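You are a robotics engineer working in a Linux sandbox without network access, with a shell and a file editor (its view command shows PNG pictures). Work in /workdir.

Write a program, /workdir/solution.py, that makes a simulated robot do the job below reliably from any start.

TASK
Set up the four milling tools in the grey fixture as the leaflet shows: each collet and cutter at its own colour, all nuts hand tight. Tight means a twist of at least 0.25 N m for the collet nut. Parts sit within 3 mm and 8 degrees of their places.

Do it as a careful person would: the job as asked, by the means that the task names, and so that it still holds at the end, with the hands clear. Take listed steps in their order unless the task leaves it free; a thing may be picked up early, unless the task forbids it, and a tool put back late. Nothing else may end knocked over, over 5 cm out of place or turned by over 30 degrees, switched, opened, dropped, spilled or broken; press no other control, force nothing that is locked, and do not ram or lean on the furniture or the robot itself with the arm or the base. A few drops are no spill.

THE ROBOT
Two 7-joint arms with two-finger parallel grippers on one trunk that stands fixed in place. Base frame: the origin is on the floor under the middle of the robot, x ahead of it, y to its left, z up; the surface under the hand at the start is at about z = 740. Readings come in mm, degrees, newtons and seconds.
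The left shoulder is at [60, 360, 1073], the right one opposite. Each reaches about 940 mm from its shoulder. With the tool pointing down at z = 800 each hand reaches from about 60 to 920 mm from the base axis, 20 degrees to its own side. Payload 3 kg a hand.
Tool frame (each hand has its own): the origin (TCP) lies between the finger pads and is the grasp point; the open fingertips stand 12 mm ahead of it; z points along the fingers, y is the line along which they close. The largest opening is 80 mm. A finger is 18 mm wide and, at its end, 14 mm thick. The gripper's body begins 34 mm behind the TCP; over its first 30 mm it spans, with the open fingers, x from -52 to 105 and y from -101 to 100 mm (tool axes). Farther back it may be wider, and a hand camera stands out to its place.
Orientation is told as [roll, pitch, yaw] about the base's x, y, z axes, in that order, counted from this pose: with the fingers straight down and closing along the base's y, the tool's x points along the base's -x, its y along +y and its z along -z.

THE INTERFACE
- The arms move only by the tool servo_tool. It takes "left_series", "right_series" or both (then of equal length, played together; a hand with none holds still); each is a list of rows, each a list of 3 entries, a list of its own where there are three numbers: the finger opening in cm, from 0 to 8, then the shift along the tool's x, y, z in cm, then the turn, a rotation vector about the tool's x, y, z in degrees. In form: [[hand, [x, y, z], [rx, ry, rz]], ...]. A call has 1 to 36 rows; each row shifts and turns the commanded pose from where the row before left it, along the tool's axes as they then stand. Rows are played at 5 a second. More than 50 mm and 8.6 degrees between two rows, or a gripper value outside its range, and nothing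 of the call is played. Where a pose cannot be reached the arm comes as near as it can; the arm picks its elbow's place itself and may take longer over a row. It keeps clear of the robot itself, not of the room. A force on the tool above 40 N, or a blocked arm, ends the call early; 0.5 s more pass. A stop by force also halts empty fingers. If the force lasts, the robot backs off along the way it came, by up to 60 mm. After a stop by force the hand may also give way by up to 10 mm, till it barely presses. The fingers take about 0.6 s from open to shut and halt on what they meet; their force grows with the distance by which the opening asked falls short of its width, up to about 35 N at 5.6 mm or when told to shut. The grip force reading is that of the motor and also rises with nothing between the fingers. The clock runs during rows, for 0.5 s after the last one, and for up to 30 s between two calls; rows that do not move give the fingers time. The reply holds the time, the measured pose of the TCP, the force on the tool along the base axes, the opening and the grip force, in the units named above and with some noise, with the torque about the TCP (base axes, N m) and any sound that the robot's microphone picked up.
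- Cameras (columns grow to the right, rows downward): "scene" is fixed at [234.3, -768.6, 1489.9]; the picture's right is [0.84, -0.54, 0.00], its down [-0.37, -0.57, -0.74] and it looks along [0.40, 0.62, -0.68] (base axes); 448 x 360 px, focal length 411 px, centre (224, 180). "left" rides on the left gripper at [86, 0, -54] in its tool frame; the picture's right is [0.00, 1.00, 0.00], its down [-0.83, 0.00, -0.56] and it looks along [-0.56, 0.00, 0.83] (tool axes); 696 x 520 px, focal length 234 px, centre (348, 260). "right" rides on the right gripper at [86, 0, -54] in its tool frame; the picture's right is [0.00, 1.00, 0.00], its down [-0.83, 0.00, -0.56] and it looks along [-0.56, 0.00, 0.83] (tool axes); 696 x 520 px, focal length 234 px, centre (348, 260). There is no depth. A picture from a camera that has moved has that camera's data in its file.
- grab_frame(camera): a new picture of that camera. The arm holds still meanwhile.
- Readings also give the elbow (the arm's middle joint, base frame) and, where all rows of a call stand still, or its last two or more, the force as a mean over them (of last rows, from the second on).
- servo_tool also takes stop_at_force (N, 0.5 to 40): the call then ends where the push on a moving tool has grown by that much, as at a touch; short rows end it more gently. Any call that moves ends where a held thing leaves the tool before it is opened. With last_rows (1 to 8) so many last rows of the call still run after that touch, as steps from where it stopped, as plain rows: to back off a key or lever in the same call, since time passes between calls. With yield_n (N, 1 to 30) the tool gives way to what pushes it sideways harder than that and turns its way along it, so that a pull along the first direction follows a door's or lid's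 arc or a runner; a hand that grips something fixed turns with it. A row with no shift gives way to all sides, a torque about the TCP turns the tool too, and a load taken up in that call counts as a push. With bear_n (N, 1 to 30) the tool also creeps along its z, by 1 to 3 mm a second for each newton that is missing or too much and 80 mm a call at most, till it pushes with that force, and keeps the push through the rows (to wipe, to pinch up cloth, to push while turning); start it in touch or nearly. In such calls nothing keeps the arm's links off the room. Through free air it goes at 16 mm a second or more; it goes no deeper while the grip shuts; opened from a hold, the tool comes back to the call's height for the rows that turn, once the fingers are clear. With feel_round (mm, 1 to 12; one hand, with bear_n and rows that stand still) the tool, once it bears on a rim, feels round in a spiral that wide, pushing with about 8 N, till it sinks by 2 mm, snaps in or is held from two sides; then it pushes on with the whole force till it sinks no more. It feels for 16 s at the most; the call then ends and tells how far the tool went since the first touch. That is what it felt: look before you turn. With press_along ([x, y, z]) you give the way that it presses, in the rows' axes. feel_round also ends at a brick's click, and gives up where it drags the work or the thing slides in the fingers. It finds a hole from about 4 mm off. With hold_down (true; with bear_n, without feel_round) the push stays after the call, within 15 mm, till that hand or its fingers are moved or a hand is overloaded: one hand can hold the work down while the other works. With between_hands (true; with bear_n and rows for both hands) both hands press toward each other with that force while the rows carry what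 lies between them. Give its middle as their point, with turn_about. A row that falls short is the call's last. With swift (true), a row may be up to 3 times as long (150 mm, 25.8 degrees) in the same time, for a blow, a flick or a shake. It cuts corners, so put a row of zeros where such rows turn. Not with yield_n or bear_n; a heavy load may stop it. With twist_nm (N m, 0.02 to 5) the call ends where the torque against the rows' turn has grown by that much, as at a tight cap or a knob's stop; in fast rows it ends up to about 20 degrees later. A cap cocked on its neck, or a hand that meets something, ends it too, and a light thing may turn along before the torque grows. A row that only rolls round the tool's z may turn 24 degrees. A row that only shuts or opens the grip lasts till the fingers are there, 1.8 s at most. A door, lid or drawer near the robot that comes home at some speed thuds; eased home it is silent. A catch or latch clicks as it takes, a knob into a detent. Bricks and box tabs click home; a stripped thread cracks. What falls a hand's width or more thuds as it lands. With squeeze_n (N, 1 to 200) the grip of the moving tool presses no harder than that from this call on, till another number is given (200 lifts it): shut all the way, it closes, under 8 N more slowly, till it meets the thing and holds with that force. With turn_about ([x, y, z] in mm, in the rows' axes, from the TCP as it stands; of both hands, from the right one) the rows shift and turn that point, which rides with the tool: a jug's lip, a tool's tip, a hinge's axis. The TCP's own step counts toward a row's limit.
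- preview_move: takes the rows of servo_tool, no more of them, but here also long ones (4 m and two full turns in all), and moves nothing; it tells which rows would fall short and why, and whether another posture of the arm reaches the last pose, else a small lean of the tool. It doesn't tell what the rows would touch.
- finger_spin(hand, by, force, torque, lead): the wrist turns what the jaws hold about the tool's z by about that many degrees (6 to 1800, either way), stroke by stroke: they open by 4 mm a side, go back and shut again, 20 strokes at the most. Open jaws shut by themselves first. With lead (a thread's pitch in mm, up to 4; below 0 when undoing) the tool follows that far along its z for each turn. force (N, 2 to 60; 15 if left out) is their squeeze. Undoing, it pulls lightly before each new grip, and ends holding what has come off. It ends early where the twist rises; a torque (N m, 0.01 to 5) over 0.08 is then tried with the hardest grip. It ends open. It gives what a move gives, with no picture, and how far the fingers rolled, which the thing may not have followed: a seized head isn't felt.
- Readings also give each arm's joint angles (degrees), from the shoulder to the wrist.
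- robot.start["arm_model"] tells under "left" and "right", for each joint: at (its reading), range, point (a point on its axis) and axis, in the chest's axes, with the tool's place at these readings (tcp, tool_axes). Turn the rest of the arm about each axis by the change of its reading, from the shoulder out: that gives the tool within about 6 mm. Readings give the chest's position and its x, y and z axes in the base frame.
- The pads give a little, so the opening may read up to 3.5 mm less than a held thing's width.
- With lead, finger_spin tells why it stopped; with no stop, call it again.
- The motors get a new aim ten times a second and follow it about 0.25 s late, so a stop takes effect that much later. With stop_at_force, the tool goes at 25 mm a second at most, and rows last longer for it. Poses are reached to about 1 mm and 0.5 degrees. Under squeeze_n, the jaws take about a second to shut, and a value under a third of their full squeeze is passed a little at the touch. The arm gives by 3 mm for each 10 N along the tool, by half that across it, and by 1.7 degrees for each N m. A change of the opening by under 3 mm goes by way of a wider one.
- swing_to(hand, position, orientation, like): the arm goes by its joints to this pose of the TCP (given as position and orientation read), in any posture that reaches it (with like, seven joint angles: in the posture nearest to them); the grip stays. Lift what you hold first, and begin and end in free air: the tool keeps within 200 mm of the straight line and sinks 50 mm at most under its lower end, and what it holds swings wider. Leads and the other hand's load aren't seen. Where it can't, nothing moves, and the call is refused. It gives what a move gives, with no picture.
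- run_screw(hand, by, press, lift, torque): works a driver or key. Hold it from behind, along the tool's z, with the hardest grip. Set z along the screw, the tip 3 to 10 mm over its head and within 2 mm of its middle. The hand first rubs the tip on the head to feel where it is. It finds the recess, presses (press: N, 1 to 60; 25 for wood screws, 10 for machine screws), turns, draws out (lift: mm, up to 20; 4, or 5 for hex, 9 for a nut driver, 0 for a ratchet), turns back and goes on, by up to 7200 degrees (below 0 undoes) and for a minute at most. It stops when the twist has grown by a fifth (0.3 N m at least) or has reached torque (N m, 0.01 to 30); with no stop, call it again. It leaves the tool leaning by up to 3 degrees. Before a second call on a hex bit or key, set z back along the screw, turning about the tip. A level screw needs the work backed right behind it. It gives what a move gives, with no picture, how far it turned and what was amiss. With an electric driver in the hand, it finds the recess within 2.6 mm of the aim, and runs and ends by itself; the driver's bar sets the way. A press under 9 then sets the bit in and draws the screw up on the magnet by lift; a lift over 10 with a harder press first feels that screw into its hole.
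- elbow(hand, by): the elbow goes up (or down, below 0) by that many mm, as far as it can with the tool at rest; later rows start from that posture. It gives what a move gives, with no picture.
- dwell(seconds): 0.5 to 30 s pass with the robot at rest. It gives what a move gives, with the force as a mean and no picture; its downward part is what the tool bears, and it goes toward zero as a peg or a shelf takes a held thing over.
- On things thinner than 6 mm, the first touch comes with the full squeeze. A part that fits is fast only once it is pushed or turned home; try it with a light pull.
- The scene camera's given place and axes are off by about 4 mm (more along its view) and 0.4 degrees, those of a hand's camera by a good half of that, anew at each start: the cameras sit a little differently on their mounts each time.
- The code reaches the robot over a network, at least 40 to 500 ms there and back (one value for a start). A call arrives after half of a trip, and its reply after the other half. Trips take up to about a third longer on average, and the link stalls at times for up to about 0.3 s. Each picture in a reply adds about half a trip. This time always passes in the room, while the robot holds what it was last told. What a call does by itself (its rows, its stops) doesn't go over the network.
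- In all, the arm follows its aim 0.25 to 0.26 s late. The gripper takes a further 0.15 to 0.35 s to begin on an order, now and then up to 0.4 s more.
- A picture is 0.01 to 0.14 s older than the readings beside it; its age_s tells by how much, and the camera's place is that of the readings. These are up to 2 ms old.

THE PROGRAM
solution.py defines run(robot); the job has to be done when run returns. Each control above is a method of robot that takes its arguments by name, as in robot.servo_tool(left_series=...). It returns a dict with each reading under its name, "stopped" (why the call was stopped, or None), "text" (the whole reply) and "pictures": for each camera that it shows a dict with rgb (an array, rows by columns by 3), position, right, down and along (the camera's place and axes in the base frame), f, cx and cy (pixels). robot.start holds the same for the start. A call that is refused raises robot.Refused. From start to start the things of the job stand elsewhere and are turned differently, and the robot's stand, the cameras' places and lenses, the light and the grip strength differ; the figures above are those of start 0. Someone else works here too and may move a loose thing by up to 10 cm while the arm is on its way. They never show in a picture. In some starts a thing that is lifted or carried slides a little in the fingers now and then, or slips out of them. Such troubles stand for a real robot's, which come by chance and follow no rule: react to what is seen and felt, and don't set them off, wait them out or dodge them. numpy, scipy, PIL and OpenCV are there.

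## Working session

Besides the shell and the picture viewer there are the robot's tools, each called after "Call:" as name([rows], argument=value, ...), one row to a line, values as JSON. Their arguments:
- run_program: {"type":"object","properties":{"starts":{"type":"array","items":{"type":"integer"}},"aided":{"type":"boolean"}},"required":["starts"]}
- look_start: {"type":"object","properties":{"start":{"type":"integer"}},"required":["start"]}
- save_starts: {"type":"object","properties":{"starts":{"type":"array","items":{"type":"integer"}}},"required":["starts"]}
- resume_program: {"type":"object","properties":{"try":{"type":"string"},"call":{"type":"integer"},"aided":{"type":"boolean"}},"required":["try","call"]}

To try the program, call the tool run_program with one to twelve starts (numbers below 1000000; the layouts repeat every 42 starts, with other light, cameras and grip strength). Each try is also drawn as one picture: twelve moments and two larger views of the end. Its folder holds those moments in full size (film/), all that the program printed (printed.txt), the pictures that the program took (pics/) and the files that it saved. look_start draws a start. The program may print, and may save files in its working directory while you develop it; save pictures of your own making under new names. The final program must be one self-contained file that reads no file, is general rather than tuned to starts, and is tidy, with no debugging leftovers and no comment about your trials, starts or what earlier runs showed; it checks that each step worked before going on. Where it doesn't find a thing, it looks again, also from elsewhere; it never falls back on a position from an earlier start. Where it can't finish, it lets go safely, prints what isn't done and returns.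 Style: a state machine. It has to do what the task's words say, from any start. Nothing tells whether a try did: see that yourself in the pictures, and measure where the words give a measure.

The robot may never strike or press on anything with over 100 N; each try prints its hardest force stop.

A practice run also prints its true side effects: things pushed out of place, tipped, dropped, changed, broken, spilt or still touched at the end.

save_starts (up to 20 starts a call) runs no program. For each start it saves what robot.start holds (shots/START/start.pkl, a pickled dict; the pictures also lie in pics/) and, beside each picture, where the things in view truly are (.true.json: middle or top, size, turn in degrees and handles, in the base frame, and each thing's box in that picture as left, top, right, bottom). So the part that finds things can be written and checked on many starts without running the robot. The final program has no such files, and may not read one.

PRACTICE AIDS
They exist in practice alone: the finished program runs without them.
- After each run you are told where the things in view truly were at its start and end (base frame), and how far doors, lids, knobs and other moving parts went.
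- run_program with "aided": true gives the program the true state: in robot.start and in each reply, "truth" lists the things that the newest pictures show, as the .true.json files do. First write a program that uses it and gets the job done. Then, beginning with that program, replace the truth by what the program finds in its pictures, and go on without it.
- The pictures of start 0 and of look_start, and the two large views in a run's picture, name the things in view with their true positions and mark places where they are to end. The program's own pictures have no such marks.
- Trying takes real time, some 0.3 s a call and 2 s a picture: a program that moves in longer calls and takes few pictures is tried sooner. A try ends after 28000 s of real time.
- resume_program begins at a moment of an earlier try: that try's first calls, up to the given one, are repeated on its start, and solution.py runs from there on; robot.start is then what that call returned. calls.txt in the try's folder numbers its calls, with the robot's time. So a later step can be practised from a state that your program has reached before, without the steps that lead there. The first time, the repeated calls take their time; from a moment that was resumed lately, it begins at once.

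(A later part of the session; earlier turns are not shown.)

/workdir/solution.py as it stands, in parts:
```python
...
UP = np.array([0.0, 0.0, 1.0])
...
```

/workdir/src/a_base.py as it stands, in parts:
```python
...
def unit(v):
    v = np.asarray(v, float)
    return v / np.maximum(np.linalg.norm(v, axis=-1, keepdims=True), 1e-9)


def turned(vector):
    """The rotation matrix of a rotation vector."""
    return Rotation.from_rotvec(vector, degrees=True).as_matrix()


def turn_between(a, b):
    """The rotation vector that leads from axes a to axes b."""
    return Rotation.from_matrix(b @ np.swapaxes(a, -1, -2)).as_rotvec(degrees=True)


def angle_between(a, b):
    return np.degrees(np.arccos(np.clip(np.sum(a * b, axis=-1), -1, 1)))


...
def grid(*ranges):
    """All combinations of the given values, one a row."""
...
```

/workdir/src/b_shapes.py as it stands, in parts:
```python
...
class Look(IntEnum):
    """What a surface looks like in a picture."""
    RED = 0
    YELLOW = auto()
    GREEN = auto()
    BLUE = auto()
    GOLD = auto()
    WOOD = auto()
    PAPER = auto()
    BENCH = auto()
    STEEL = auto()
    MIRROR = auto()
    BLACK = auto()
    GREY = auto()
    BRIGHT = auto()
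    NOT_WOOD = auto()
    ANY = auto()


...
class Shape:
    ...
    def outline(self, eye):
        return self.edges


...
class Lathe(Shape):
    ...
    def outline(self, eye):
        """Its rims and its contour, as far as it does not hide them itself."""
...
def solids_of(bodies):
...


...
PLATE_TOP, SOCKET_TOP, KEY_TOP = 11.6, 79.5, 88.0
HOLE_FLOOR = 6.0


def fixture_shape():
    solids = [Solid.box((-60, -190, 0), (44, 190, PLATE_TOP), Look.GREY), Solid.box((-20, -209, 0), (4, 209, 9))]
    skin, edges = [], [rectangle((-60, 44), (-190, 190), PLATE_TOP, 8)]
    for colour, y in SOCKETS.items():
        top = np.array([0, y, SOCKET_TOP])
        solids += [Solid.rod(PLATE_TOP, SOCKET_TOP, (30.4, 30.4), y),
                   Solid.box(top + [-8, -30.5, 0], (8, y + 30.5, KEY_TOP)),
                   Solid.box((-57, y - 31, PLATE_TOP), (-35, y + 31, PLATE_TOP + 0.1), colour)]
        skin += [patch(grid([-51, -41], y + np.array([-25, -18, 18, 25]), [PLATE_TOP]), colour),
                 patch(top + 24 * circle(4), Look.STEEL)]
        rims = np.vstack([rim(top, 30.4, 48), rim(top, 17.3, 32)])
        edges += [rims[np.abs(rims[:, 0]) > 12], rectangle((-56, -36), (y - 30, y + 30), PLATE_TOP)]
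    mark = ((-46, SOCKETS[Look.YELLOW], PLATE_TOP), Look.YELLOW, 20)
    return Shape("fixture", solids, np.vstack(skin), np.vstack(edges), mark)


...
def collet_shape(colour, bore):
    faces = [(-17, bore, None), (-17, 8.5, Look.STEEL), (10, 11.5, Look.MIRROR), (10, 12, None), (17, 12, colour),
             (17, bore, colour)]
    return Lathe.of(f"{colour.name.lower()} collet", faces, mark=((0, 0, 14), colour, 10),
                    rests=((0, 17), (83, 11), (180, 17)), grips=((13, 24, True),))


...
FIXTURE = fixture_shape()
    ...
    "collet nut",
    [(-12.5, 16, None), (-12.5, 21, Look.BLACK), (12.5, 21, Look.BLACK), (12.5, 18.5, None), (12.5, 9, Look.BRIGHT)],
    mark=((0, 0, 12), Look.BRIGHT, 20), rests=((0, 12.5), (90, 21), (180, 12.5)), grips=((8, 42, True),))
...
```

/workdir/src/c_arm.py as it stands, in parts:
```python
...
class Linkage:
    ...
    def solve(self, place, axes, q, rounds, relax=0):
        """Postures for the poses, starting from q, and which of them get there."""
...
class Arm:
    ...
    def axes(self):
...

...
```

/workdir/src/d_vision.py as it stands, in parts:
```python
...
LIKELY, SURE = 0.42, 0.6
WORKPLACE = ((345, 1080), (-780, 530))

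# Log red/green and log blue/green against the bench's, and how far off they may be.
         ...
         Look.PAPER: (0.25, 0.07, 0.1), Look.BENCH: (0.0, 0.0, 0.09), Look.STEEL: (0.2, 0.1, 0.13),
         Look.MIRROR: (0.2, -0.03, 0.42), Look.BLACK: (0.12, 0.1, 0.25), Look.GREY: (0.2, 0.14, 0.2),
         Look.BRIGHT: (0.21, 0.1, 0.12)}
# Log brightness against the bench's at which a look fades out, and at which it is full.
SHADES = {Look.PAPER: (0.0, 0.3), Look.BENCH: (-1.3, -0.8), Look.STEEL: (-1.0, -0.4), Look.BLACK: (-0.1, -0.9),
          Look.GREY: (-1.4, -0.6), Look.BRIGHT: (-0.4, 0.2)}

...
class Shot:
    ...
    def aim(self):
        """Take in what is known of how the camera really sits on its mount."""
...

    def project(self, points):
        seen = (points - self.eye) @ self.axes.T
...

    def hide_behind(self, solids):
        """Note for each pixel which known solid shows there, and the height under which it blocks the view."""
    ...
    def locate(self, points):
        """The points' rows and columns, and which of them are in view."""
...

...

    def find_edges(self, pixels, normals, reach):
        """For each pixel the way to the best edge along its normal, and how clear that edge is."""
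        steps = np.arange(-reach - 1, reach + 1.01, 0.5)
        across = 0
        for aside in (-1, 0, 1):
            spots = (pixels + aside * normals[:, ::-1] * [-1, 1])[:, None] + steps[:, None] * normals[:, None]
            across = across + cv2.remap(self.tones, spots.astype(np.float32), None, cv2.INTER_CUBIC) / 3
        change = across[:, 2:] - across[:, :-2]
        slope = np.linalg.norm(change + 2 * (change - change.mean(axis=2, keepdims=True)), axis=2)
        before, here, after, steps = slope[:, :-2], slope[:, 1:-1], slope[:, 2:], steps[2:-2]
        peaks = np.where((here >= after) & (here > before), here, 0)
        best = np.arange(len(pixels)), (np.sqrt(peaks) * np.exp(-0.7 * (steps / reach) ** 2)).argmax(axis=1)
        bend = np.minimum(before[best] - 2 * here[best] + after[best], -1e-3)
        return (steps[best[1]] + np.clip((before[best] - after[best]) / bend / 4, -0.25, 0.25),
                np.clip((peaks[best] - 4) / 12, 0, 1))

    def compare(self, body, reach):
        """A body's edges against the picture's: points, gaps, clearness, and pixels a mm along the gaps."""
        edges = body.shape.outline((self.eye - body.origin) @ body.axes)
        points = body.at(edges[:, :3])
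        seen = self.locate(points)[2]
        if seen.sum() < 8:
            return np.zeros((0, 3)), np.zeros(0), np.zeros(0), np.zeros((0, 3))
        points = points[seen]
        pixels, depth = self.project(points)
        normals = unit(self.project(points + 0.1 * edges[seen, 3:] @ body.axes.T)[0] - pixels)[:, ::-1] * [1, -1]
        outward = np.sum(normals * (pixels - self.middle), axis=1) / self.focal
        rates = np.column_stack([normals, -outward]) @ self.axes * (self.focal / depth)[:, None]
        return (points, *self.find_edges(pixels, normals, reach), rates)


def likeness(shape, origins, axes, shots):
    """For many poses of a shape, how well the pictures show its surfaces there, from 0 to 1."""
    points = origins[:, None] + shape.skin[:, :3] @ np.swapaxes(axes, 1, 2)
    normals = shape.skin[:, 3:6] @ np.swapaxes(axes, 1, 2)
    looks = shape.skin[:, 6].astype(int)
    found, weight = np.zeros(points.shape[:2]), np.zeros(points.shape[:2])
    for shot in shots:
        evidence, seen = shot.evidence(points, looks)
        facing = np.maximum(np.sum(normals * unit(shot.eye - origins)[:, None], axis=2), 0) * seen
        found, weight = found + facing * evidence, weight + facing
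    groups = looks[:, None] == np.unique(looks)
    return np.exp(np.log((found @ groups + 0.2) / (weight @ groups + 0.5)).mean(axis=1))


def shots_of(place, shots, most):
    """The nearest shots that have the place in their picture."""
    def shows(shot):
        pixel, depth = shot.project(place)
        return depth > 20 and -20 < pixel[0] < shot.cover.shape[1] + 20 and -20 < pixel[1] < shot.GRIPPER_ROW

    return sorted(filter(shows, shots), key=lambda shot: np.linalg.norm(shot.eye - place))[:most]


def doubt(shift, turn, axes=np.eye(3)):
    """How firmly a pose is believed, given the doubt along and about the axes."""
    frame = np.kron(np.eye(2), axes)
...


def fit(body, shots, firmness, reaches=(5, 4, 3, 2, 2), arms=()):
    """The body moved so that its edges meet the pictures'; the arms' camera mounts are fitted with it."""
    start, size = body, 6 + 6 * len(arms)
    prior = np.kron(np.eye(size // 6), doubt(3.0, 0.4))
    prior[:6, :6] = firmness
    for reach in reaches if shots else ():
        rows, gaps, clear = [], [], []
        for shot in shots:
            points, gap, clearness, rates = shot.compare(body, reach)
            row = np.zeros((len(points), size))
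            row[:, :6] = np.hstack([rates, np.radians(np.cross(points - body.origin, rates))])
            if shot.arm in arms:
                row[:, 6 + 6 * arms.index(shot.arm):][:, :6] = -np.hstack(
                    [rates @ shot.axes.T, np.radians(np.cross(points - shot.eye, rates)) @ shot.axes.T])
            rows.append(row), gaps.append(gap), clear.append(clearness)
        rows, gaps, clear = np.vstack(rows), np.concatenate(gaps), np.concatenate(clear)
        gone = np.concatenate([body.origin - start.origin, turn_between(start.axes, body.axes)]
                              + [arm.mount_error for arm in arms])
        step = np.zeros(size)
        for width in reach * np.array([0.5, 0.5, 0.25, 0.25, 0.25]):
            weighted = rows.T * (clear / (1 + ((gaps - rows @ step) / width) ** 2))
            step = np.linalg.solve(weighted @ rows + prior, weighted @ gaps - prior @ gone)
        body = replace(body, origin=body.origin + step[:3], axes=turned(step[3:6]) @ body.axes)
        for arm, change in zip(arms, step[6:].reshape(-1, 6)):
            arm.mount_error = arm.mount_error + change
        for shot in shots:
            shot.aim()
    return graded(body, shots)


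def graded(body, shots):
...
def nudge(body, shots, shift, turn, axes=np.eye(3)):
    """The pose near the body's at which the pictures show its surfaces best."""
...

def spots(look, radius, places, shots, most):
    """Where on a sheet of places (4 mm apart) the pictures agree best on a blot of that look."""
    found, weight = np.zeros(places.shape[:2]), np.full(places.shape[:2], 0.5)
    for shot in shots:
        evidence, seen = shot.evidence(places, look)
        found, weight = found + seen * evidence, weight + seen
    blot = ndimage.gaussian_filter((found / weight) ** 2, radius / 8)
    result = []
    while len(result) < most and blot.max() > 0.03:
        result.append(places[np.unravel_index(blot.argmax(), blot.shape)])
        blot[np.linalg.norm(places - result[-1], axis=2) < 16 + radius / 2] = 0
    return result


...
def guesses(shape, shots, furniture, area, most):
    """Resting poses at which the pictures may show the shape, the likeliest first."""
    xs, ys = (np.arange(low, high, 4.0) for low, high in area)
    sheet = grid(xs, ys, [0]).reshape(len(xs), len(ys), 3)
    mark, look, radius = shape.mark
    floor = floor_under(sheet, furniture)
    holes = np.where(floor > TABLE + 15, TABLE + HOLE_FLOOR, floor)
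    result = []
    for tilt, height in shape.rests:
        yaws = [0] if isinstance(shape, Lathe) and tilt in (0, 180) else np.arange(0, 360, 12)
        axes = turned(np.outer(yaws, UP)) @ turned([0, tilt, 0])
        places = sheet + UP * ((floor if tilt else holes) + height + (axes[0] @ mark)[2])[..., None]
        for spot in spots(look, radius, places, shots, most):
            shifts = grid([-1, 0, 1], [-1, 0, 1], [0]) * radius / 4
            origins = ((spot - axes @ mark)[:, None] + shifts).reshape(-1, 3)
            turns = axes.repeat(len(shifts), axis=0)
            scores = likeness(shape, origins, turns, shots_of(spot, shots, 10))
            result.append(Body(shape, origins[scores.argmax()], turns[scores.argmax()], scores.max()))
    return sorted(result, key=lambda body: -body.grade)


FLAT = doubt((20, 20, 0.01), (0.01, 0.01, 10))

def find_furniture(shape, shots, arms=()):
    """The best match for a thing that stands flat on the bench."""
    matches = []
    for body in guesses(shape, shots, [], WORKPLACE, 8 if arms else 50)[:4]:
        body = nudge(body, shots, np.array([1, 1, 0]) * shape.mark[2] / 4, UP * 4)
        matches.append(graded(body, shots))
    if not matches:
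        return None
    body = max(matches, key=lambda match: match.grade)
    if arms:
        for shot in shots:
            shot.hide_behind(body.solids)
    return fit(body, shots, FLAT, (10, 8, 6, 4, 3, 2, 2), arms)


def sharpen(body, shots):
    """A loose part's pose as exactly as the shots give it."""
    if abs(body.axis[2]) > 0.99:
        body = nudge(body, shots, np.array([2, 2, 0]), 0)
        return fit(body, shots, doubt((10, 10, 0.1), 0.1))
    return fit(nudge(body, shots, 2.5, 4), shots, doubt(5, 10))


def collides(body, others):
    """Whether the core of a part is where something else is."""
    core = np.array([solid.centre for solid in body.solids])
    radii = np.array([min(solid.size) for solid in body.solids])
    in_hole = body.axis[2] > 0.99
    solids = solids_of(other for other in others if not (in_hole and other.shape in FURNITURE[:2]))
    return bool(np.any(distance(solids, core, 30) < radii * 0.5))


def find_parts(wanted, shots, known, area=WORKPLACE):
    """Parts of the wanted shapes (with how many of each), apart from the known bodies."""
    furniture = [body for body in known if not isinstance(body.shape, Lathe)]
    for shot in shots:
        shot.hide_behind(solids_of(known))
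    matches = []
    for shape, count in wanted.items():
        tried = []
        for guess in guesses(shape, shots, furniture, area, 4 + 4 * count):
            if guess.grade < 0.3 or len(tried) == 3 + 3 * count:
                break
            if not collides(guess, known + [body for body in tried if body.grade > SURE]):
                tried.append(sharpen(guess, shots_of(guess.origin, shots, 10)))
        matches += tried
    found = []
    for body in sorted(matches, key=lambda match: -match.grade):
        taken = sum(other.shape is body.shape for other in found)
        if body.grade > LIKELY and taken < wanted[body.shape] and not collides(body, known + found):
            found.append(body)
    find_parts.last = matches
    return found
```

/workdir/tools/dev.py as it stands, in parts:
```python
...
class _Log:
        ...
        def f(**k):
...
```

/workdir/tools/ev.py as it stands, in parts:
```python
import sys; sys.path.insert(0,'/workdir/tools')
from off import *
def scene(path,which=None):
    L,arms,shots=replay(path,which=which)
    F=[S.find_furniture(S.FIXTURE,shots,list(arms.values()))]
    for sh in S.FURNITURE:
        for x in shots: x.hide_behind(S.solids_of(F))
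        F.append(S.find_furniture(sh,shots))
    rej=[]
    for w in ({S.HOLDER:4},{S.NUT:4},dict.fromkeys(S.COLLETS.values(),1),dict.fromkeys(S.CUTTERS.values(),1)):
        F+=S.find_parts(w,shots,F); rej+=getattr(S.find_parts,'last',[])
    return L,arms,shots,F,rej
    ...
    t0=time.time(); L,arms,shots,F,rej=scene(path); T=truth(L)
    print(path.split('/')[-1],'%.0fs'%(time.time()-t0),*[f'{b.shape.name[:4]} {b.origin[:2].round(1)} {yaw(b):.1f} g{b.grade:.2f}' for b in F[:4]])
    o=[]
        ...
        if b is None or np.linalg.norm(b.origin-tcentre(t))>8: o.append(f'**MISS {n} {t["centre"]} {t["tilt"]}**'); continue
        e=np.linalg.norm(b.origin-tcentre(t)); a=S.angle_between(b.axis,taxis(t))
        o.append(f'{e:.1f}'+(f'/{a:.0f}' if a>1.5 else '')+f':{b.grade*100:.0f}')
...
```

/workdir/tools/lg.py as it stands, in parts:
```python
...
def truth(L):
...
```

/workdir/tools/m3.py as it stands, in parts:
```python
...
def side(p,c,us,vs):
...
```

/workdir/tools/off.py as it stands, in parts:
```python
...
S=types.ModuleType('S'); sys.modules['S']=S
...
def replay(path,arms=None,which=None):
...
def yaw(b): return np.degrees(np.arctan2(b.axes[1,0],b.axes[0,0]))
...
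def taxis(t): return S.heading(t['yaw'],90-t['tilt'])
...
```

View /workdir/viz/a.png

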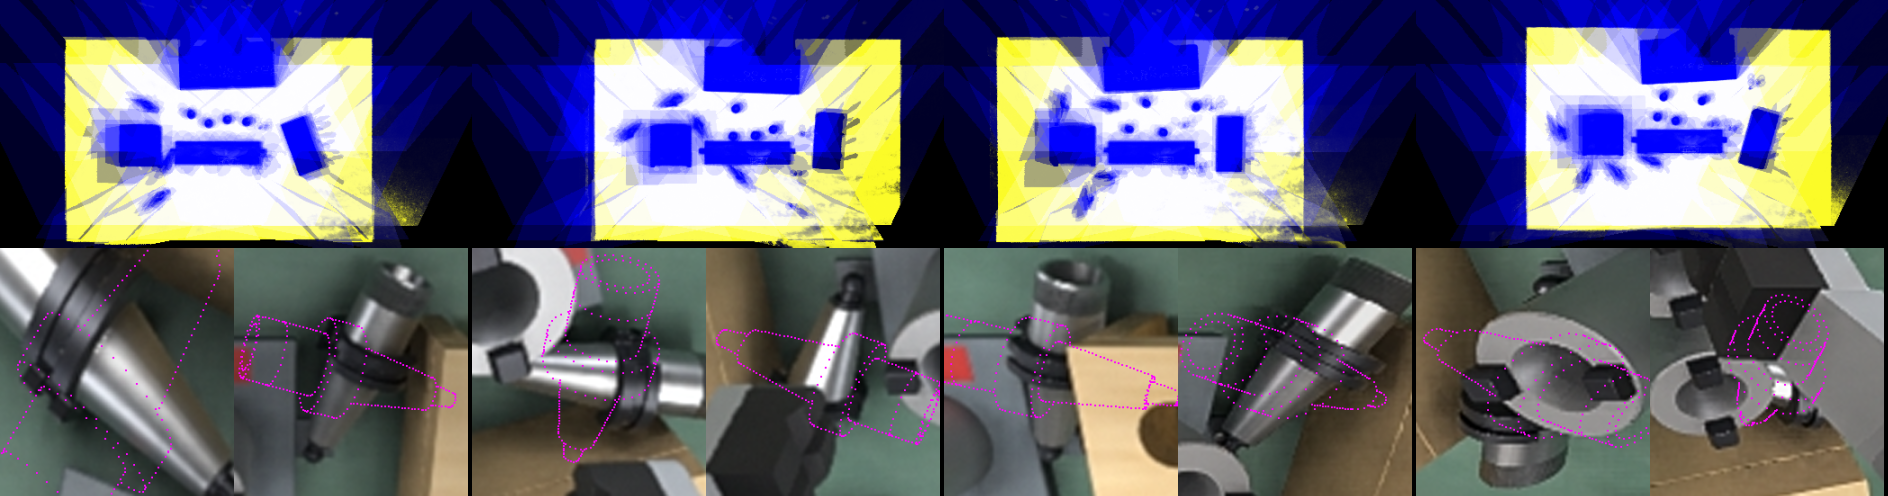

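```bash
cd /workdir; python - <<'E'
s=open('src/b_shapes.py').read()
s=s.replace("    MIRROR = auto()\n","").replace("Look.MIRROR","None")
s=s.replace('''HOLE_FLOOR = 6.0
''','''HOLE_FLOOR = 6.0
BENCH = np.array([[-385, 480], [-660, 660]])   # its extent about the fixture, which is bolted to it
''')
open('src/b_shapes.py','w').write(s)
s=open('src/d_vision.py').read()
s=s.replace("Look.MIRROR: (0.2, -0.03, 0.42), ","")
s=s.replace("def find_furniture(shape, shots, arms=()):","def find_furniture(shape, shots, area, arms=()):").replace("guesses(shape, shots, [], WORKPLACE,","guesses(shape, shots, [], area,")
s=s.replace("known, area=WORKPLACE)","known, area)")
s=s.replace("WORKPLACE = ((345, 1080), (-780, 530))\n","")
open('src/d_vision.py','w').write(s)
s=open('tools/ev.py').read()
s=s.replace("S.FIXTURE,shots,list(arms.values()))]","S.FIXTURE,shots,((300,950),(-700,600)),list(arms.values()))]; area=S.BENCH+F[0].origin[:2,None]").replace("find_furniture(sh,shots)","find_furniture(sh,shots,area)").replace("find_parts(w,shots,F)","find_parts(w,shots,F,area)")
s=s.replace("a=S.angle_between(b.axis,taxis(t))","a=abs(S.angle_between(b.axis,S.UP)-t['tilt'])")
s=s.replace("""*[f'{b.shape.name[:4]} {b.origin[:2].round(1)} {yaw(b):.1f} g{b.grade:.2f}' for b in F[:4]])""","""*[f'{b.grade:.2f}' for b in F[:4]],end='')""")
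open('tools/ev.py','w').write(s)
E
cat > tools/evall.sh <<'E'
cd /workdir; a=("$@"); n=$(( (${#a[@]}+1)/2 ))
python tools/ev.py "${a[@]:0:$n}" > /tmp/1.txt 2>&1 & python tools/ev.py "${a[@]:$n}" > /tmp/2.txt 2>&1; wait; cat /tmp/1.txt /tmp/2.txt
E
bash tools/evall.sh runs/011_*
```

```text
011_start1 22s 0.60 0.64 0.72 0.59     0.3:63 1.0:62 0.2:64 0.4:65 0.6:62 0.8:66 1.9:62 0.6:62 0.3:60 1.5:64 1.1:61 0.5:59 **MISS collet nut [733.0, 72.0, 752.0] 0** **MISS collet nut [827.0, -18.0, 752.0] 0** 1.0:62 0.8:62 | FP (0.55, 'red cutter', [759.0, -474.0, 781.0]) (0.5, 'green cutter', [698.0, -477.0, 781.0])
011_start12 21s 0.61 0.45 0.69 0.60     0.5:63 0.4:61 0.4:71 0.8:66 0.3:63 0.8:70 **MISS tool holder [698.0, 319.0, 804.0] 0** 0.7:64 0.6:67 **MISS tool holder [586.0, 150.0, 763.0] 81** 0.5:66 0.5:64 0.6:67 0.4:66 0.7:67 0.8:66 | FP (0.52, 'red cutter', [746.0, -435.0, 781.0]) (0.5, 'blue collet', [588.0, 145.0, 761.0])
011_start13 19s 0.61 0.71 0.71 0.63     0.4:66 1.0:63 0.8:60 0.8:67 1.5:59 1.3:69 0.9:66 1.0:63 1.3:62 0.6:64 1.6:65 0.5:60 **MISS collet nut [780.0, -172.0, 752.0] 0** 3.1/89:44 **MISS collet nut [765.0, -253.0, 752.0] 0** 2.2/90:44 | FP (0.56, 'red cutter', [760.0, -672.0, 781.0]) (0.49, 'red collet', [1057.0, -103.0, 749.0])
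011_start15 20s 0.59 0.53 0.68 0.62     1.4:67 0.8:65 1.3:63 1.3:71 0.5:64 1.5:69 1.9:71 1.5:60 1.1:66 1.7:69 1.0:55 1.5:62 0.8:68 1.4:69 1.4:70 1.0:69 | FP (0.52, 'red cutter', [759.0, -363.0, 781.0]) (0.48, 'yellow cutter', [700.0, -374.0, 781.0])
011_start18 17s 0.59 0.73 0.70 0.59     0.8:66 0.9:61 1.2:67 0.3:66 0.6:62 0.9:67 0.8:67 0.6:63 0.7:64 1.0:69 0.2:64 1.3:60 0.5:64 1.0:66 0.8:65 0.9:62 | FP (0.51, 'red cutter', [687.0, -368.0, 781.0]) (0.5, 'green cutter', [628.0, -376.0, 781.0])
011_start2 14s 0.59 0.67 0.70 0.44     **MISS tool holder [602.0, 268.0, 804.0] 0** 1.1:64 1.5:66 1.5:63 1.0:63 1.3:69 **MISS tool holder [543.0, 37.0, 763.0] 90** 1.3:62 1.5:67 **MISS tool holder [789.0, 138.0, 763.0] 90** 0.9:63 1.0:64 **MISS collet nut [759.0, 18.0, 752.0] 0** 0.7:64 0.8:69 0.6:68 | FP (0.53, 'red cutter', [667.0, -509.0, 781.0]) (0.5, 'red cutter', [607.0, -510.0, 781.0])
011_start24 20s 0.59 0.70 0.68 0.62     1.7:65 0.3:61 0.7:60 0.8:64 0.1:57 1.2:62 0.7:65 0.7:63 0.6:53 1.3:65 0.4:61 0.9:55 **MISS collet nut [813.0, 131.0, 752.0] 0** 0.7:62 0.7:62 0.7:62 | FP (0.54, 'red cutter', [748.0, -540.0, 781.0]) (0.49, 'green cutter', [691.0, -521.0, 781.0])
011_start32 21s 0.60 0.69 0.74 0.59     1.2:69 1.4:65 1.6:72 0.9:68 0.8:64 1.6:77 1.5:64 1.4:62 1.8:73 0.9:65 1.2:64 1.6:72 **MISS collet nut [830.0, 28.0, 752.0] 0** **MISS collet nut [817.0, -103.0, 752.0] 0** **MISS collet nut [840.0, -248.0, 752.0] 0** **MISS collet nut [747.0, -282.0, 752.0] 0** | FP (0.55, 'red cutter', [783.0, -553.0, 781.0]) (0.52, 'yellow cutter', [604.0, -563.0, 781.0])
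011_start35 20s 0.59 0.71 0.33 0.60     0.4:66 6.2:51 **MISS red cutter [642.0, -700.0, 779.0] 0** 1.1:67 1.3:59 **MISS yellow cutter [762.0, -708.0, 781.0] 0** 0.6:66 1.2:63 6.8:47 0.8:65 1.0:61 6.4:42 **MISS collet nut [817.0, -269.0, 752.0] 0** 4.6/89:44 3.4/105:44 1.6:64 | FP (0.51, 'red cutter', [761.0, -708.0, 775.0]) (0.44, 'green cutter', [703.0, -706.0, 775.0])
011_start38 22s 0.60 0.52 0.35 0.60     1.1:68 0.1:62 6.1:49 2.0:66 5.8:50 **MISS tool holder [624.0, 465.0, 761.0] 74** 0.9:61 6.0:45 1.3:66 6.0:46 **MISS blue cutter [724.0, -405.0, 780.0] 0** 1.2:67 1.3:68 0.7:66 0.4:64 0.6:60 | FP (0.5, 'red cutter', [784.0, -412.0, 775.0]) (0.44, 'green cutter', [725.0, -405.0, 775.0])
011_start4 18s 0.60 0.72 0.69 0.62     1.1:70 0.9:63 1.3:64 1.1:66 0.5:61 1.1:64 4.6/2:52 0.4:61 1.1:60 1.5:65 0.9:62 0.8:57 3.1/94:43 0.8:65 1.3:64 1.5:63 | FP (0.52, 'red cutter', [749.0, -396.0, 781.0]) (0.49, 'green cutter', [689.0, -394.0, 781.0])
011_start41 17s 0.59 0.47 0.66 0.51     **MISS tool holder [561.0, 95.0, 765.0] 95** 1.1:61 1.3:61 1.0:65 1.1:63 0.9:66 2.6:65 0.4:61 1.9:64 1.3:69 0.8:60 0.8:59 **MISS collet nut [794.0, 220.0, 752.0] 0** 0.4:70 0.4:68 0.9:69 | FP (0.55, 'red cutter', [813.0, -437.0, 781.0]) (0.51, 'yellow cutter', [637.0, -476.0, 781.0])
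```

```bash
cd /workdir; cat > /tmp/a.py <<'E'
import sys; sys.path.insert(0,'/workdir/tools')
from ev import *
for s in (38,41):
    L,arms,shots=replay(f'/workdir/runs/011_start{s}')
    F=[S.find_furniture(S.FIXTURE,shots,((300,950),(-700,600)),list(arms.values()))]; area=S.BENCH+F[0].origin[:2,None]
    for sh in S.FURNITURE[:2]:
        for x in shots: x.hide_behind(S.solids_of(F))
        for b in S.guesses(sh,shots,[],area,50)[:4]:
            n=S.nudge(b,shots,np.array([12,12,0]),S.UP*4); f=S.fit(n,shots,S.FLAT,(10,8,6,4,3,2,2))
            print(sh.name,b.origin,round(yaw(b)),round(b.grade,2),'->',n.origin,round(yaw(n)),round(S.graded(n,shots).grade,2),'->',f.origin,round(yaw(f)),round(f.grade,2))
        F.append(S.find_furniture(sh,shots,area))
E
python /tmp/a.py
```

```text
carrier [940.55 649.06 740.  ] 0 0.65 -> [938.52 713.22 740.  ] 1 0.2 -> [942.97 717.24 740.  ] 0 0.52
carrier [597.05 324.56 740.  ] 84 0.64 -> [599.02 319.56 740.  ] 86 0.2 -> [604.95 325.25 740.  ] 86 0.72
carrier [604.05 340.06 740.  ] 180 0.62 -> [598.64 317.68 740.  ] 176 0.23 -> [604.95 325.25 740.  ] 176 0.72
carrier [604.55 301.06 740.  ] 0 0.62 -> [598.74 317.02 740.  ] -4 0.23 -> [604.95 325.25 740.  ] -4 0.72
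block [636.55 344.06 740.  ] 84 0.65 -> [635.87 343.24 740.  ] 87 0.27 -> [639.92 340.38 740.  ] 86 0.34
block [ 692.05 -366.94  740.  ] 168 0.64 -> [ 691.2  -375.07  740.  ] 173 0.22 -> [ 697.88 -371.03  740.  ] 173 0.66
block [636.05 329.06 740.  ] -96 0.63 -> [634.88 342.68 740.  ] -93 0.28 -> [639.51 345.29 740.  ] -93 0.34
block [609.05 344.56 740.  ] 108 0.63 -> [607.16 346.   740.  ] 106 0.27 -> [607.55 346.82 740.  ] 105 0.27
carrier [652.79 253.23 740.  ] 180 0.66 -> [642.44 262.18 740.  ] -179 0.22 -> [650.02 270.2  740.  ] -180 0.75
carrier [640.79 238.23 740.  ] 0 0.64 -> [642.75 262.55 740.  ] 0 0.21 -> [650.02 270.2  740.  ] 0 0.75
carrier [945.79 598.23 740.  ] 0 0.63 -> [939.87 617.89 740.  ] -6 0.33 -> [944.41 616.09 740.  ] 0 0.47
carrier [633.79 265.73 740.  ] 84 0.63 -> [643.06 263.01 740.  ] 90 0.24 -> [650.02 270.2  740.  ] 90 0.75
block [ 716.79 -421.77  740.  ] -168 0.67 -> [ 711.3  -426.36  740.  ] -168 0.37 -> [ 718.21 -427.48  740.  ] -168 0.66
block [629.79 289.73 740.  ] 84 0.64 -> [629.05 291.12 740.  ] 90 0.37 -> [629.46 287.47 740.  ] 90 0.37
block [653.29 269.73 740.  ] 132 0.64 -> [654.59 280.01 740.  ] 130 0.25 -> [659.11 280.19 740.  ] 126 0.27
block [652.79 297.23 740.  ] 132 0.63 -> [654.7  280.31 740.  ] 130 0.26 -> [659.31 279.69 740.  ] 126 0.27
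```

```bash
cd /workdir; python - <<'E'
s=open('src/b_shapes.py').read()
s=s.replace("Look.BRIGHT","Look.STEEL").replace("    BRIGHT = auto()\n","")
open('src/b_shapes.py','w').write(s)
s=open('src/d_vision.py').read()
s=s.replace(",\n         Look.BRIGHT: (0.21, 0.1, 0.12)}","}").replace(", Look.BRIGHT: (-0.4, 0.2)}","}")
a=s.index("def find_furniture"); b=s.index("def sharpen")
s=s[:a]+'''def find_furniture(shape, shots, area):
    """The best match for a thing that stands flat on the bench, if there is a good one."""
    matches = [fit(nudge(guess, shots, np.array([12, 12, 0]), 4 * UP), shots, FLAT, (10, 8, 6, 4, 3, 2))
               for guess in guesses(shape, shots, [], area, 10 if shape is FIXTURE else 50)[:4]]
    return max((match for match in matches if match.grade > LIKELY), key=lambda match: match.grade, default=None)


'''+s[b:]
s=s.replace("(found / weight) ** 2, radius / 8)","(found / weight) ** 4, radius / 8)").replace("blot.max() > 0.03","blot.max() > 0.01")
open('src/d_vision.py','w').write(s)
s=open('tools/ev.py').read()
s=s.replace("F=[S.find_furniture(S.FIXTURE,shots,((300,950),(-700,600)),list(arms.values()))]; area=S.BENCH+F[0].origin[:2,None]","""F=[S.find_furniture(S.FIXTURE,shots,((300,950),(-700,600)))]; area=S.BENCH+F[0].origin[:2,None]
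    for x in shots: x.hide_behind(S.solids_of(F))
    F=[S.fit(F[0],shots,S.FLAT,(8,6,4,3,2,2),list(arms.values()))]""")
open('tools/ev.py','w').write(s)
E
bash tools/evall.sh runs/011_*; python -m cProfile -s tottime tools/ev.py runs/011_start1 | head -25
```

```text
011_start1 14s 0.59 0.64 0.72 0.59     0.3:63 1.0:62 0.2:64 0.5:66 0.6:62 0.8:67 1.9:61 0.6:62 0.3:60 1.4:64 1.1:61 0.5:59 0.6:65 0.9:66 1.0:62 0.8:62 | FP (0.55, 'red cutter', [759.0, -474.0, 781.0]) (0.51, 'green cutter', [698.0, -477.0, 781.0])
011_start12 13s 0.60 0.68 0.69 0.60     0.7:63 0.4:61 0.4:71 0.8:66 0.3:63 0.8:70 **MISS tool holder [698.0, 319.0, 804.0] 0** 0.7:64 0.6:67 **MISS tool holder [586.0, 150.0, 763.0] 81** 0.5:66 0.5:64 0.6:67 0.4:67 0.7:67 0.8:66 | FP (0.52, 'red cutter', [746.0, -435.0, 781.0]) (0.51, 'collet nut', [577.0, 160.0, 758.0])
011_start13 13s 0.61 0.71 0.71 0.63     0.5:66 1.0:63 0.8:60 0.8:67 1.5:59 1.3:69 0.7:68 1.0:63 1.3:62 0.6:64 1.6:65 0.5:60 1.0:65 1.4:68 0.5:66 1.3:69 | FP (0.56, 'red cutter', [760.0, -672.0, 781.0]) (0.5, 'tool holder', [732.0, 271.0, 754.0])
011_start15 17s 0.59 0.74 0.68 0.62     1.4:67 0.8:65 1.3:64 1.3:71 0.6:64 1.5:69 1.9:71 1.5:60 1.1:66 1.7:69 1.0:55 1.5:62 0.8:68 1.4:69 1.4:70 1.0:70 | FP (0.52, 'red cutter', [759.0, -363.0, 781.0]) (0.48, 'yellow cutter', [700.0, -373.0, 781.0])
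011_start18 15s 0.59 0.73 0.70 0.58     0.8:67 1.0:61 1.2:67 0.3:66 0.6:62 0.9:67 0.8:67 0.6:63 0.7:63 1.0:69 0.2:64 1.3:60 0.4:64 1.0:66 0.8:65 0.9:62 | FP (0.51, 'red cutter', [687.0, -368.0, 781.0]) (0.5, 'green cutter', [628.0, -376.0, 781.0])
011_start2 19s 0.59 0.67 0.70 0.54     **MISS tool holder [602.0, 268.0, 804.0] 0** 1.1:64 1.5:66 1.5:63 1.0:63 1.3:69 1.0:65 1.3:62 1.5:67 1.9/2:62 0.9:63 1.0:64 0.6:66 0.7:64 0.8:69 0.6:68 | FP (0.53, 'red cutter', [667.0, -509.0, 781.0]) (0.49, 'red cutter', [608.0, -510.0, 781.0])
011_start24 13s 0.58 0.71 0.68 0.62     1.7:65 0.3:61 0.7:60 0.8:65 0.1:57 1.2:62 0.7:65 0.7:63 0.7:53 1.3:65 0.4:61 0.8:55 1.1:67 0.7:62 0.7:62 0.7:62 | FP (0.55, 'red cutter', [748.0, -540.0, 781.0]) (0.49, 'green cutter', [691.0, -521.0, 781.0])
011_start32 15s 0.60 0.69 0.74 0.59     1.2:68 1.4:65 1.6:72 0.9:68 0.8:64 1.6:77 1.4:65 1.4:62 1.8:73 0.9:65 1.2:64 1.5:72 1.0:67 1.3:68 0.9:70 1.2:68 | FP (0.55, 'red cutter', [783.0, -553.0, 781.0]) (0.52, 'yellow cutter', [604.0, -563.0, 781.0])
011_start35 12s 0.59 0.71 0.68 0.60     0.3:66 1.0:64 1.1:58 1.1:67 1.3:58 1.2:66 0.5:66 1.2:63 1.0:62 0.8:65 0.9:61 1.2:60 1.2:65 1.5:63 1.0:64 1.6:64 | FP (0.56, 'red cutter', [761.0, -708.0, 781.0]) (0.53, 'yellow cutter', [583.0, -700.0, 781.0])
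011_start38 18s 0.60 0.72 0.66 0.60     1.1:68 0.1:62 0.7:64 2.1:65 1.1:65 1.0/2:71 1.0:61 0.2:56 1.3:67 0.2:59 0.1:57 1.2:67 1.3:68 0.7:66 0.4:64 0.7:60 | FP (0.53, 'red cutter', [784.0, -412.0, 781.0]) (0.49, 'green cutter', [725.0, -404.0, 781.0])
011_start4 18s 0.60 0.72 0.70 0.62     1.0:68 0.9:63 1.3:64 1.1:66 0.5:61 1.1:64 5.2:51 0.4:61 1.1:60 1.5:65 0.9:62 0.8:57 0.4:65 0.8:65 1.3:63 1.5:63 | FP (0.52, 'red cutter', [749.0, -396.0, 781.0]) (0.49, 'green cutter', [689.0, -394.0, 781.0])
011_start41 15s 0.59 0.75 0.66 0.57     **MISS tool holder [561.0, 95.0, 765.0] 95** 1.1:61 1.3:61 0.9:65 1.1:63 0.9:65 2.1:65 0.4:61 1.9:64 1.3:70 0.8:60 0.8:59 0.9:72 0.4:70 0.4:68 0.9:69 | FP (0.55, 'red cutter', [813.0, -437.0, 781.0]) (0.51, 'yellow cutter', [637.0, -476.0, 781.0])
011_start1 19s 0.59 0.64 0.72 0.59     0.3:63 1.0:62 0.2:64 0.5:66 0.6:62 0.8:67 1.9:61 0.6:62 0.3:60 1.4:64 1.1:61 0.5:59 0.6:65 0.9:66 1.0:62 0.8:62 | FP (0.55, 'red cutter', [759.0, -474.0, 781.0]) (0.51, 'green cutter', [698.0, -477.0, 781.0])
         4236528 function calls (4219920 primitive calls) in 19.030 seconds

   Ordered by: internal time

   ncalls  tottime  percall  cumtime  percall filename:lineno(function)
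    37083    3.424    0.000    3.424    0.000 d_vision.py:59(project)
     6983    2.677    0.000    7.339    0.001 d_vision.py:89(evidence)
   111478    2.025    0.000    2.025    0.000 {method 'reduce' of 'numpy.ufunc' objects}
    11617    1.345    0.000    4.896    0.000 d_vision.py:82(locate)
     3917    0.978    0.000    2.214    0.001 d_vision.py:95(find_edges)
      805    0.888    0.001    6.640    0.008 d_vision.py:126(likeness)
    11751    0.728    0.000    0.728    0.000 {remap}
     2730    0.653    0.000    2.066    0.001 b_shapes.py:141(outline)
       16    0.354    0.022    0.551    0.034 d_vision.py:16(looks_of)
    56513    0.329    0.000    1.119    0.000 _linalg.py:2623(norm)
       30    0.325    0.011    3.672    0.122 d_vision.py:207(spots)
    84551    0.200    0.000    0.200    0.000 {method 'astype' of 'numpy.ndarray' objects}
    31164    0.199    0.000    0.199    0.000 _methods.py:98(_clip)
    16385    0.197    0.000    0.874    0.000 b_shapes.py:77(line)
     4634    0.196    0.000    5.018    0.001 d_vision.py:111(compare)
       85    0.152    0.002    5.790    0.068 d_vision.py:155(fit)
    29568    0.139    0.000    0.442    0.000 a_base.py:26(unit)
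       19    0.138    0.007    0.138    0.007 {imdecode}
    12300    0.131    0.000    0.206    0.000 function_base.py:26(linspace)
```

```bash
cd /workdir; cat > /tmp/a.py <<'E'
import sys; sys.path.insert(0,'/workdir/tools')
from ev import *
for s,cs in ((12,[(698,319,804),(586,150,763)]),(41,[(561,95,765)]),(2,[(602,268,804)]),(4,[(436,247,763),(530,136,763)])):
    L,arms,shots,F,rej=scene(f'/workdir/runs/011_start{s}'); area=S.BENCH+F[0].origin[:2,None]
    for x in shots: x.hide_behind(S.solids_of(F[:4]))
    G=S.guesses(S.HOLDER,shots,F[:4],area,20)
    print(s,[(t['centre'],t['tilt']) for t in truth(L) if 'holder' in t['name']])
    for i,g in enumerate(G):
        if any(np.linalg.norm(g.origin-c)<45 for c in cs):
            f=S.sharpen(g,S.shots_of(g.origin,shots,10)); print('  ',i,g.origin,g.axis,round(g.grade,2),S.collides(g,F[:4]),'->',f.origin,f.axis,round(f.grade,2),S.collides(f,F[:4]))
E
python /tmp/a.py
```

```text
12 [([428.0, 190.0, 763.0], 90), ([827.0, 244.0, 763.0], 90), ([698.0, 319.0, 804.0], 0), ([586.0, 150.0, 763.0], 81)]
   5 [593.63 176.61 763.  ] [-0.98 -0.21  0.  ] 0.56 True -> [593.2  181.66 762.15] [-0.93 -0.3   0.18] 0.43 True
   6 [588.33 178.99 761.  ] [-0.88 -0.39  0.28] 0.55 True -> [589.66 184.99 753.37] [-0.88 -0.34  0.32] 0.44 True
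   7 [585.61 132.25 763.  ] [-0.67  0.74  0.  ] 0.55 True -> [587.46 138.86 759.57] [-0.64  0.77 -0.04] 0.41 True
   11 [585.27 132.62 761.  ] [-0.64  0.71  0.28] 0.53 True -> [582.07 141.24 753.96] [-0.71  0.68  0.17] 0.42 True
   36 [696.91 309.91 804.  ] [0. 0. 1.] 0.39 False -> [699.01 319.12 804.2 ] [0. 0. 1.] 0.51 False
41 [([561.0, 95.0, 765.0], 95), ([458.0, -49.0, 763.0], 90), ([451.0, 287.0, 763.0], 90), ([466.0, 120.0, 763.0], 90)]
   3 [562.28  81.74 763.  ] [-1.  0.  0.] 0.59 True -> [563.35  89.39 762.79] [-1.   -0.06 -0.08] 0.52 True
   4 [561.78  81.74 761.  ] [-0.96  0.    0.28] 0.58 True -> [561.12  92.59 756.78] [-0.99 -0.13  0.08] 0.5 True
   11 [556.7  106.82 761.  ] [-0.88 -0.39  0.28] 0.53 True -> [558.09  99.37 755.24] [-0.95 -0.29  0.09] 0.51 True
   12 [525.41 107.02 763.  ] [ 0.91 -0.41  0.  ] 0.53 False -> [523.89 106.26 762.37] [ 0.92 -0.38 -0.09] 0.42 True
2 [([602.0, 268.0, 804.0], 0), ([401.0, 60.0, 763.0], 90), ([543.0, 37.0, 763.0], 90), ([789.0, 138.0, 763.0], 90)]
   27 [596.91 267.13 804.  ] [0. 0. 1.] 0.43 False -> [603.02 267.88 804.01] [ 0. -0.  1.] 0.56 False
4 [([819.0, 171.0, 763.0], 90), ([807.0, 359.0, 763.0], 90), ([517.0, 179.0, 762.0], 73), ([436.0, 247.0, 763.0], 90)]
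   1 [429.9  251.08 763.  ] [-1.  0.  0.] 0.61 False -> [435.04 247.92 762.14] [-1.    0.05 -0.01] 0.65 False
   2 [528.76 178.96 761.  ] [-0.3  -0.91  0.28] 0.59 False -> [520.14 178.83 758.82] [-0.06 -0.94  0.32] 0.52 False
   8 [429.13 253.68 761.  ] [-0.94 -0.2   0.28] 0.56 False -> [435.06 248.01 762.03] [-1.    0.05 -0.01] 0.65 False
   16 [437.62 233.78 763.  ] [-0.98 -0.21  0.  ] 0.49 False -> [435.11 247.73 762.35] [-1.    0.05 -0.01] 0.64 False
   21 [437.13 233.68 761.  ] [-0.94 -0.2   0.28] 0.45 False -> [435.09 247.83 762.21] [-1.    0.05 -0.01] 0.65 False
```

```bash
cd /workdir; python - <<'E'
s=open('src/d_vision.py').read()
a=s.index("    def find_edges("); b=s.index("def likeness")
s=s[:a]+'''    def compare(self, body, reach):
        """A body's edge points in view, how many pixels across the edge a shift of each makes, and
        the picture's slope across it, at half pixels to either side."""
        edges = body.shape.outline((self.eye - body.origin) @ body.axes)
        edges = edges[self.locate(body.at(edges[:, :3]))[2]]
        if len(edges) < 8:
            return np.zeros((0, 3)), np.zeros((0, 3)), np.zeros((0, 4 * reach + 1))
        points = body.at(edges[:, :3])
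        pixels, depth = self.project(points)
        along = unit(self.project(points + 0.1 * edges[:, 3:] @ body.axes.T)[0] - pixels)
        normals = along[:, ::-1] * [1, -1]
        outward = np.sum(normals * (pixels - self.middle), axis=1) / self.focal
        rates = np.column_stack([normals, -outward]) @ self.axes * (self.focal / depth)[:, None]
        spots = pixels[:, None] + np.arange(-reach - 0.5, reach + 0.6, 0.5)[:, None] * normals[:, None]
        tones = sum(cv2.remap(self.tones, (spots + aside * along[:, None]).astype(np.float32), None, cv2.INTER_CUBIC)
                    for aside in (-1, 0, 1)) / 3
        change = tones[:, 2:] - tones[:, :-2]
        return points, rates, np.linalg.norm(3 * change - 2 * change.mean(axis=2, keepdims=True), axis=2)


def nearest_edges(slopes):
    """For each run of slopes the way to its best edge, in pixels, and how clear that edge is."""
    before, here, after = slopes[:, :-2], slopes[:, 1:-1], slopes[:, 2:]
    steps = (np.arange(here.shape[1]) - here.shape[1] // 2) / 2
    peaks = np.where((here >= after) & (here > before), here, 0)
    best = np.arange(len(slopes)), (np.sqrt(peaks) * np.exp(-0.5 * (steps / steps[-1]) ** 2)).argmax(axis=1)
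    bend = np.minimum(before[best] - 2 * here[best] + after[best], -1e-3)
    between = np.clip((before[best] - after[best]) / bend / 4, -0.25, 0.25)
    return steps[best[1]] + between, np.clip((peaks[best] - 4) / 12, 0, 1)


def edge_table(body, shots, reach, arms=()):
    """For a body's edge points in all shots: how they move with its pose and the arms' mounts, and the slopes."""
    rows, slopes = [np.zeros((0, 6 + 6 * len(arms)))], [np.zeros((0, 4 * reach + 1))]
    for shot in shots:
        points, rates, slope = shot.compare(body, reach)
        pose = np.hstack([rates, np.radians(np.cross(points - body.origin, rates))])
        mount = -np.hstack([rates @ shot.axes.T, np.radians(np.cross(points - shot.eye, rates)) @ shot.axes.T])
        rows.append(np.hstack([pose] + [mount * (arm is shot.arm) for arm in arms]))
        slopes.append(slope)
    return np.vstack(rows), np.vstack(slopes)


'''+s[b:]
a=s.index("def fit("); b=s.index("def spots")
s=s[:a]+'''def fit(body, shots, firmness, reaches=(4, 3, 2, 2), arms=()):
    """The body moved so that its edges meet the pictures'; the arms' camera mounts are fitted with it."""
    start = body
    prior = np.kron(np.eye(1 + len(arms)), doubt(3.0, 0.4))
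    prior[:6, :6] = firmness
    for reach in reaches:
        rows, slopes = edge_table(body, shots, reach, arms)
        gaps, clear = nearest_edges(slopes)
        gone = np.concatenate([body.origin - start.origin, turn_between(start.axes, body.axes)]
                              + [arm.mount_error for arm in arms])
        step = np.zeros(len(prior))
        for width in reach * np.array([0.5, 0.5, 0.25, 0.25, 0.25]):
            weighted = rows.T * (clear / (1 + ((gaps - rows @ step) / width) ** 2))
            step = np.linalg.solve(weighted @ rows + prior, weighted @ gaps - prior @ gone)
        body = replace(body, origin=body.origin + step[:3], axes=turned(step[3:6]) @ body.axes)
        for arm, change in zip(arms, step[6:].reshape(-1, 6)):
            arm.mount_error = arm.mount_error + change
        for shot in shots:
            shot.aim()
    gaps, clear = nearest_edges(edge_table(body, shots, 3)[1])
    met = np.sum(clear * np.exp(-gaps ** 2)) / (len(gaps) + 20)
    return replace(body, grade=float(met * likeness(body.shape, body.origin[None], body.axes[None], shots)[0]) ** 0.5)


def grope(body, shots, shift, turn, axes=np.eye(3)):
    """The pose near the body's, by so much along and about the axes, that the pictures bear out best."""
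    chance = np.random.default_rng(0)
    for scale, reach in ((1.0, 16), (0.7, 12), (0.45, 9), (0.3, 7)):
        rows, slopes = edge_table(body, shots, reach)
        edges = ndimage.gaussian_filter1d(np.minimum(slopes, 30), 4 * scale, axis=1)
        edges -= edges.mean(axis=1, keepdims=True)

        def edge_scores(steps):
            spots = np.clip(2 * (rows @ steps.T + reach) + 0.5, 0, 4 * reach).astype(int)
            return np.take_along_axis(edges, spots, axis=1).sum(axis=0) / (len(edges) + 20)

        steps = chance.normal(size=(400, 6)) * scale
        steps = np.hstack([steps[:, :3] * shift @ axes.T, steps[:, 3:] * turn @ axes.T])
        steps[0] = 0
        scores = edge_scores(steps)
        steps, scores = steps[np.argsort(-scores)[:60]], np.sort(scores)[:-61:-1]
        origins, turns = body.origin + steps[:, :3], turned(steps[:, 3:]) @ body.axes
        best = (np.log(likeness(body.shape, origins, turns, shots)) + scores / 20).argmax()
        body = replace(body, origin=origins[best], axes=turns[best])
    return body


'''+s[b:]
s=s.replace("nudge(guess, shots, np.array([12, 12, 0]), 4 * UP), shots, FLAT, (10, 8, 6, 4, 3, 2))","grope(guess, shots, np.array([12, 12, 0]), 4 * UP), shots, FLAT, (8, 6, 4, 3, 2))")
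s=s.replace("body = nudge(body, shots, np.array([2, 2, 0]), 0)","body = grope(body, shots, np.array([3, 3, 0]), 0)").replace("fit(nudge(body, shots, 2.5, 4), shots, doubt(5, 10))","fit(grope(body, shots, np.array([5, 5, 2]), 8), shots, doubt(5, 10))")
s=s.replace("            shifts = grid([-1, 0, 1], [-1, 0, 1], [0]) * radius / 4\n","")
s=s.replace("        places = sheet + UP","        steps = np.arange(-1, 2) * radius / 3 if len(yaws) > 1 else np.arange(-4, 5) * 3\n        shifts = grid(steps, steps, [0])\n        places = sheet + UP")
s=s.replace("def collides(body, others):","def collides(body, others, share=0.5):").replace("radii * 0.5","radii * share")
s=s.replace('''            if guess.grade < 0.3 or len(tried) == 3 + 3 * count:
                break
            if not collides(guess, known + [body for body in tried if body.grade > SURE]):''','''            sure = [body for body in tried if body.grade > SURE]
            if guess.grade < 0.4 or len(sure) == count or len(tried) == 4 + 4 * count:
                break
            if not collides(guess, known, -0.5) and not collides(guess, sure):''')
open('src/d_vision.py','w').write(s)
E
bash tools/evall.sh runs/011_*
```

```text
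011_start1 18s 0.59 0.64 0.72 0.59     0.3:63 1.0:62 0.2:64 0.4:67 0.6:62 0.8:67 1.8:63 0.6:62 0.3:60 1.4:64 1.2:62 0.6:59 0.6:65 1.0:66 1.0:63 0.8:62 | FP (0.51, 'green cutter', [698.0, -477.0, 781.0]) (0.42, 'red collet', [1036.0, -3.0, 748.0])
011_start12 19s 0.60 0.68 0.69 0.60     0.5:63 0.4:61 0.4:71 0.8:67 0.3:63 0.8:70 **MISS tool holder [698.0, 319.0, 804.0] 0** 0.7:64 0.5:66 0.8:66 0.5:66 0.5:64 0.6:67 0.4:67 0.7:68 0.8:66 | FP (0.4, 'tool holder', [1048.0, 603.0, 762.0]) (0.37, 'tool holder', [240.0, 313.0, 766.0])
011_start13 18s 0.61 0.71 0.71 0.63     0.4:66 1.0:63 0.8:60 0.8:67 1.5:59 1.3:70 0.7:68 1.1:63 1.3:62 0.6:65 1.6:65 0.5:60 1.0:66 1.3:68 0.4:67 1.3:69 | FP (0.45, 'red cutter', [705.0, -656.0, 781.0]) (0.43, 'red collet', [1080.0, -101.0, 749.0])
011_start15 18s 0.59 0.74 0.68 0.62     1.4:68 0.8:65 1.3:63 1.3:72 0.6:64 1.4:70 1.9:72 1.5:61 1.1:67 1.7:69 0.8:56 1.5:63 0.8:69 1.4:69 1.4:70 1.0:70 | FP (0.44, 'blue collet', [581.0, -166.0, 758.0]) (0.36, 'tool holder', [231.0, 330.0, 764.0])
011_start18 18s 0.59 0.73 0.70 0.59     1.0:67 1.0:61 1.2:67 0.3:66 0.6:62 0.9:67 0.9:67 0.6:63 0.7:63 0.9:68 0.2:64 1.3:60 0.5:65 1.0:67 0.8:66 0.9:64 | FP
011_start2 14s 0.59 0.67 0.70 0.55     1.1:56 1.1:64 1.5:66 1.4:63 1.0:63 1.3:69 1.0:64 1.2:62 1.5:66 0.8:66 0.9:63 1.0:64 0.6:66 0.7:65 0.8:69 0.6:68 | FP (0.35, 'tool holder', [1127.0, -660.0, 761.0]) (0.35, 'tool holder', [1116.0, -696.0, 766.0])
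011_start24 20s 0.58 0.70 0.68 0.63     1.7:65 0.3:61 0.7:60 0.8:65 0.1:57 1.2:61 0.7:65 0.7:63 0.6:53 1.3:65 0.4:61 0.8:55 1.1:68 0.7:63 0.7:62 0.7:63 | FP (0.49, 'green cutter', [691.0, -521.0, 781.0]) (0.42, 'tool holder', [229.0, 312.0, 767.0])
011_start32 21s 0.60 0.69 0.74 0.59     1.2:68 1.4:65 1.6:72 0.9:68 0.8:64 1.6:77 1.5:64 1.4:62 1.8:72 0.9:65 1.2:64 1.6:72 1.0:67 1.3:69 0.9:70 1.2:69 | FP (0.47, 'tool holder', [510.0, -143.0, 759.0]) (0.45, 'tool holder', [523.0, -113.0, 767.0])
011_start35 18s 0.59 0.71 0.68 0.60     0.4:67 1.0:64 1.0:58 1.1:67 1.3:59 1.2:66 0.5:66 1.2:63 1.0:62 0.9:65 1.0:61 1.2:60 1.2:65 1.5:64 1.0:65 1.6:65 | FP (0.56, 'red cutter', [761.0, -708.0, 781.0]) (0.51, 'yellow cutter', [703.0, -708.0, 781.0])
011_start38 19s 0.60 0.72 0.66 0.60     1.1:68 0.1:62 0.7:63 2.1:66 1.1:65 0.9/2:71 1.0:61 0.2:56 1.3:67 0.2:59 0.1:58 1.2:67 1.3:68 0.7:67 0.4:64 0.7:60 | FP (0.5, 'green cutter', [725.0, -404.0, 781.0]) (0.4, 'green cutter', [784.0, -413.0, 781.0])
011_start4 18s 0.60 0.72 0.70 0.62     1.0:69 0.9:63 1.3:64 1.1:66 0.5:61 1.1:64 0.8:69 0.4:61 1.1:61 1.6:65 0.9:62 0.8:57 0.4:66 0.8:65 1.3:65 1.5:64 | FP (0.35, 'tool holder', [237.0, 322.0, 764.0]) (0.34, 'tool holder', [235.0, 324.0, 763.0])
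011_start41 20s 0.59 0.75 0.66 0.58     1.1:66 1.1:61 1.3:61 1.0:65 1.1:63 0.8:66 1.1:65 0.4:61 1.9:64 1.3:69 0.8:60 0.7:59 0.9:73 0.4:70 0.4:69 0.9:69 | FP (0.47, 'green collet', [678.0, -200.0, 758.0]) (0.39, 'tool holder', [1127.0, -238.0, 760.0])
```

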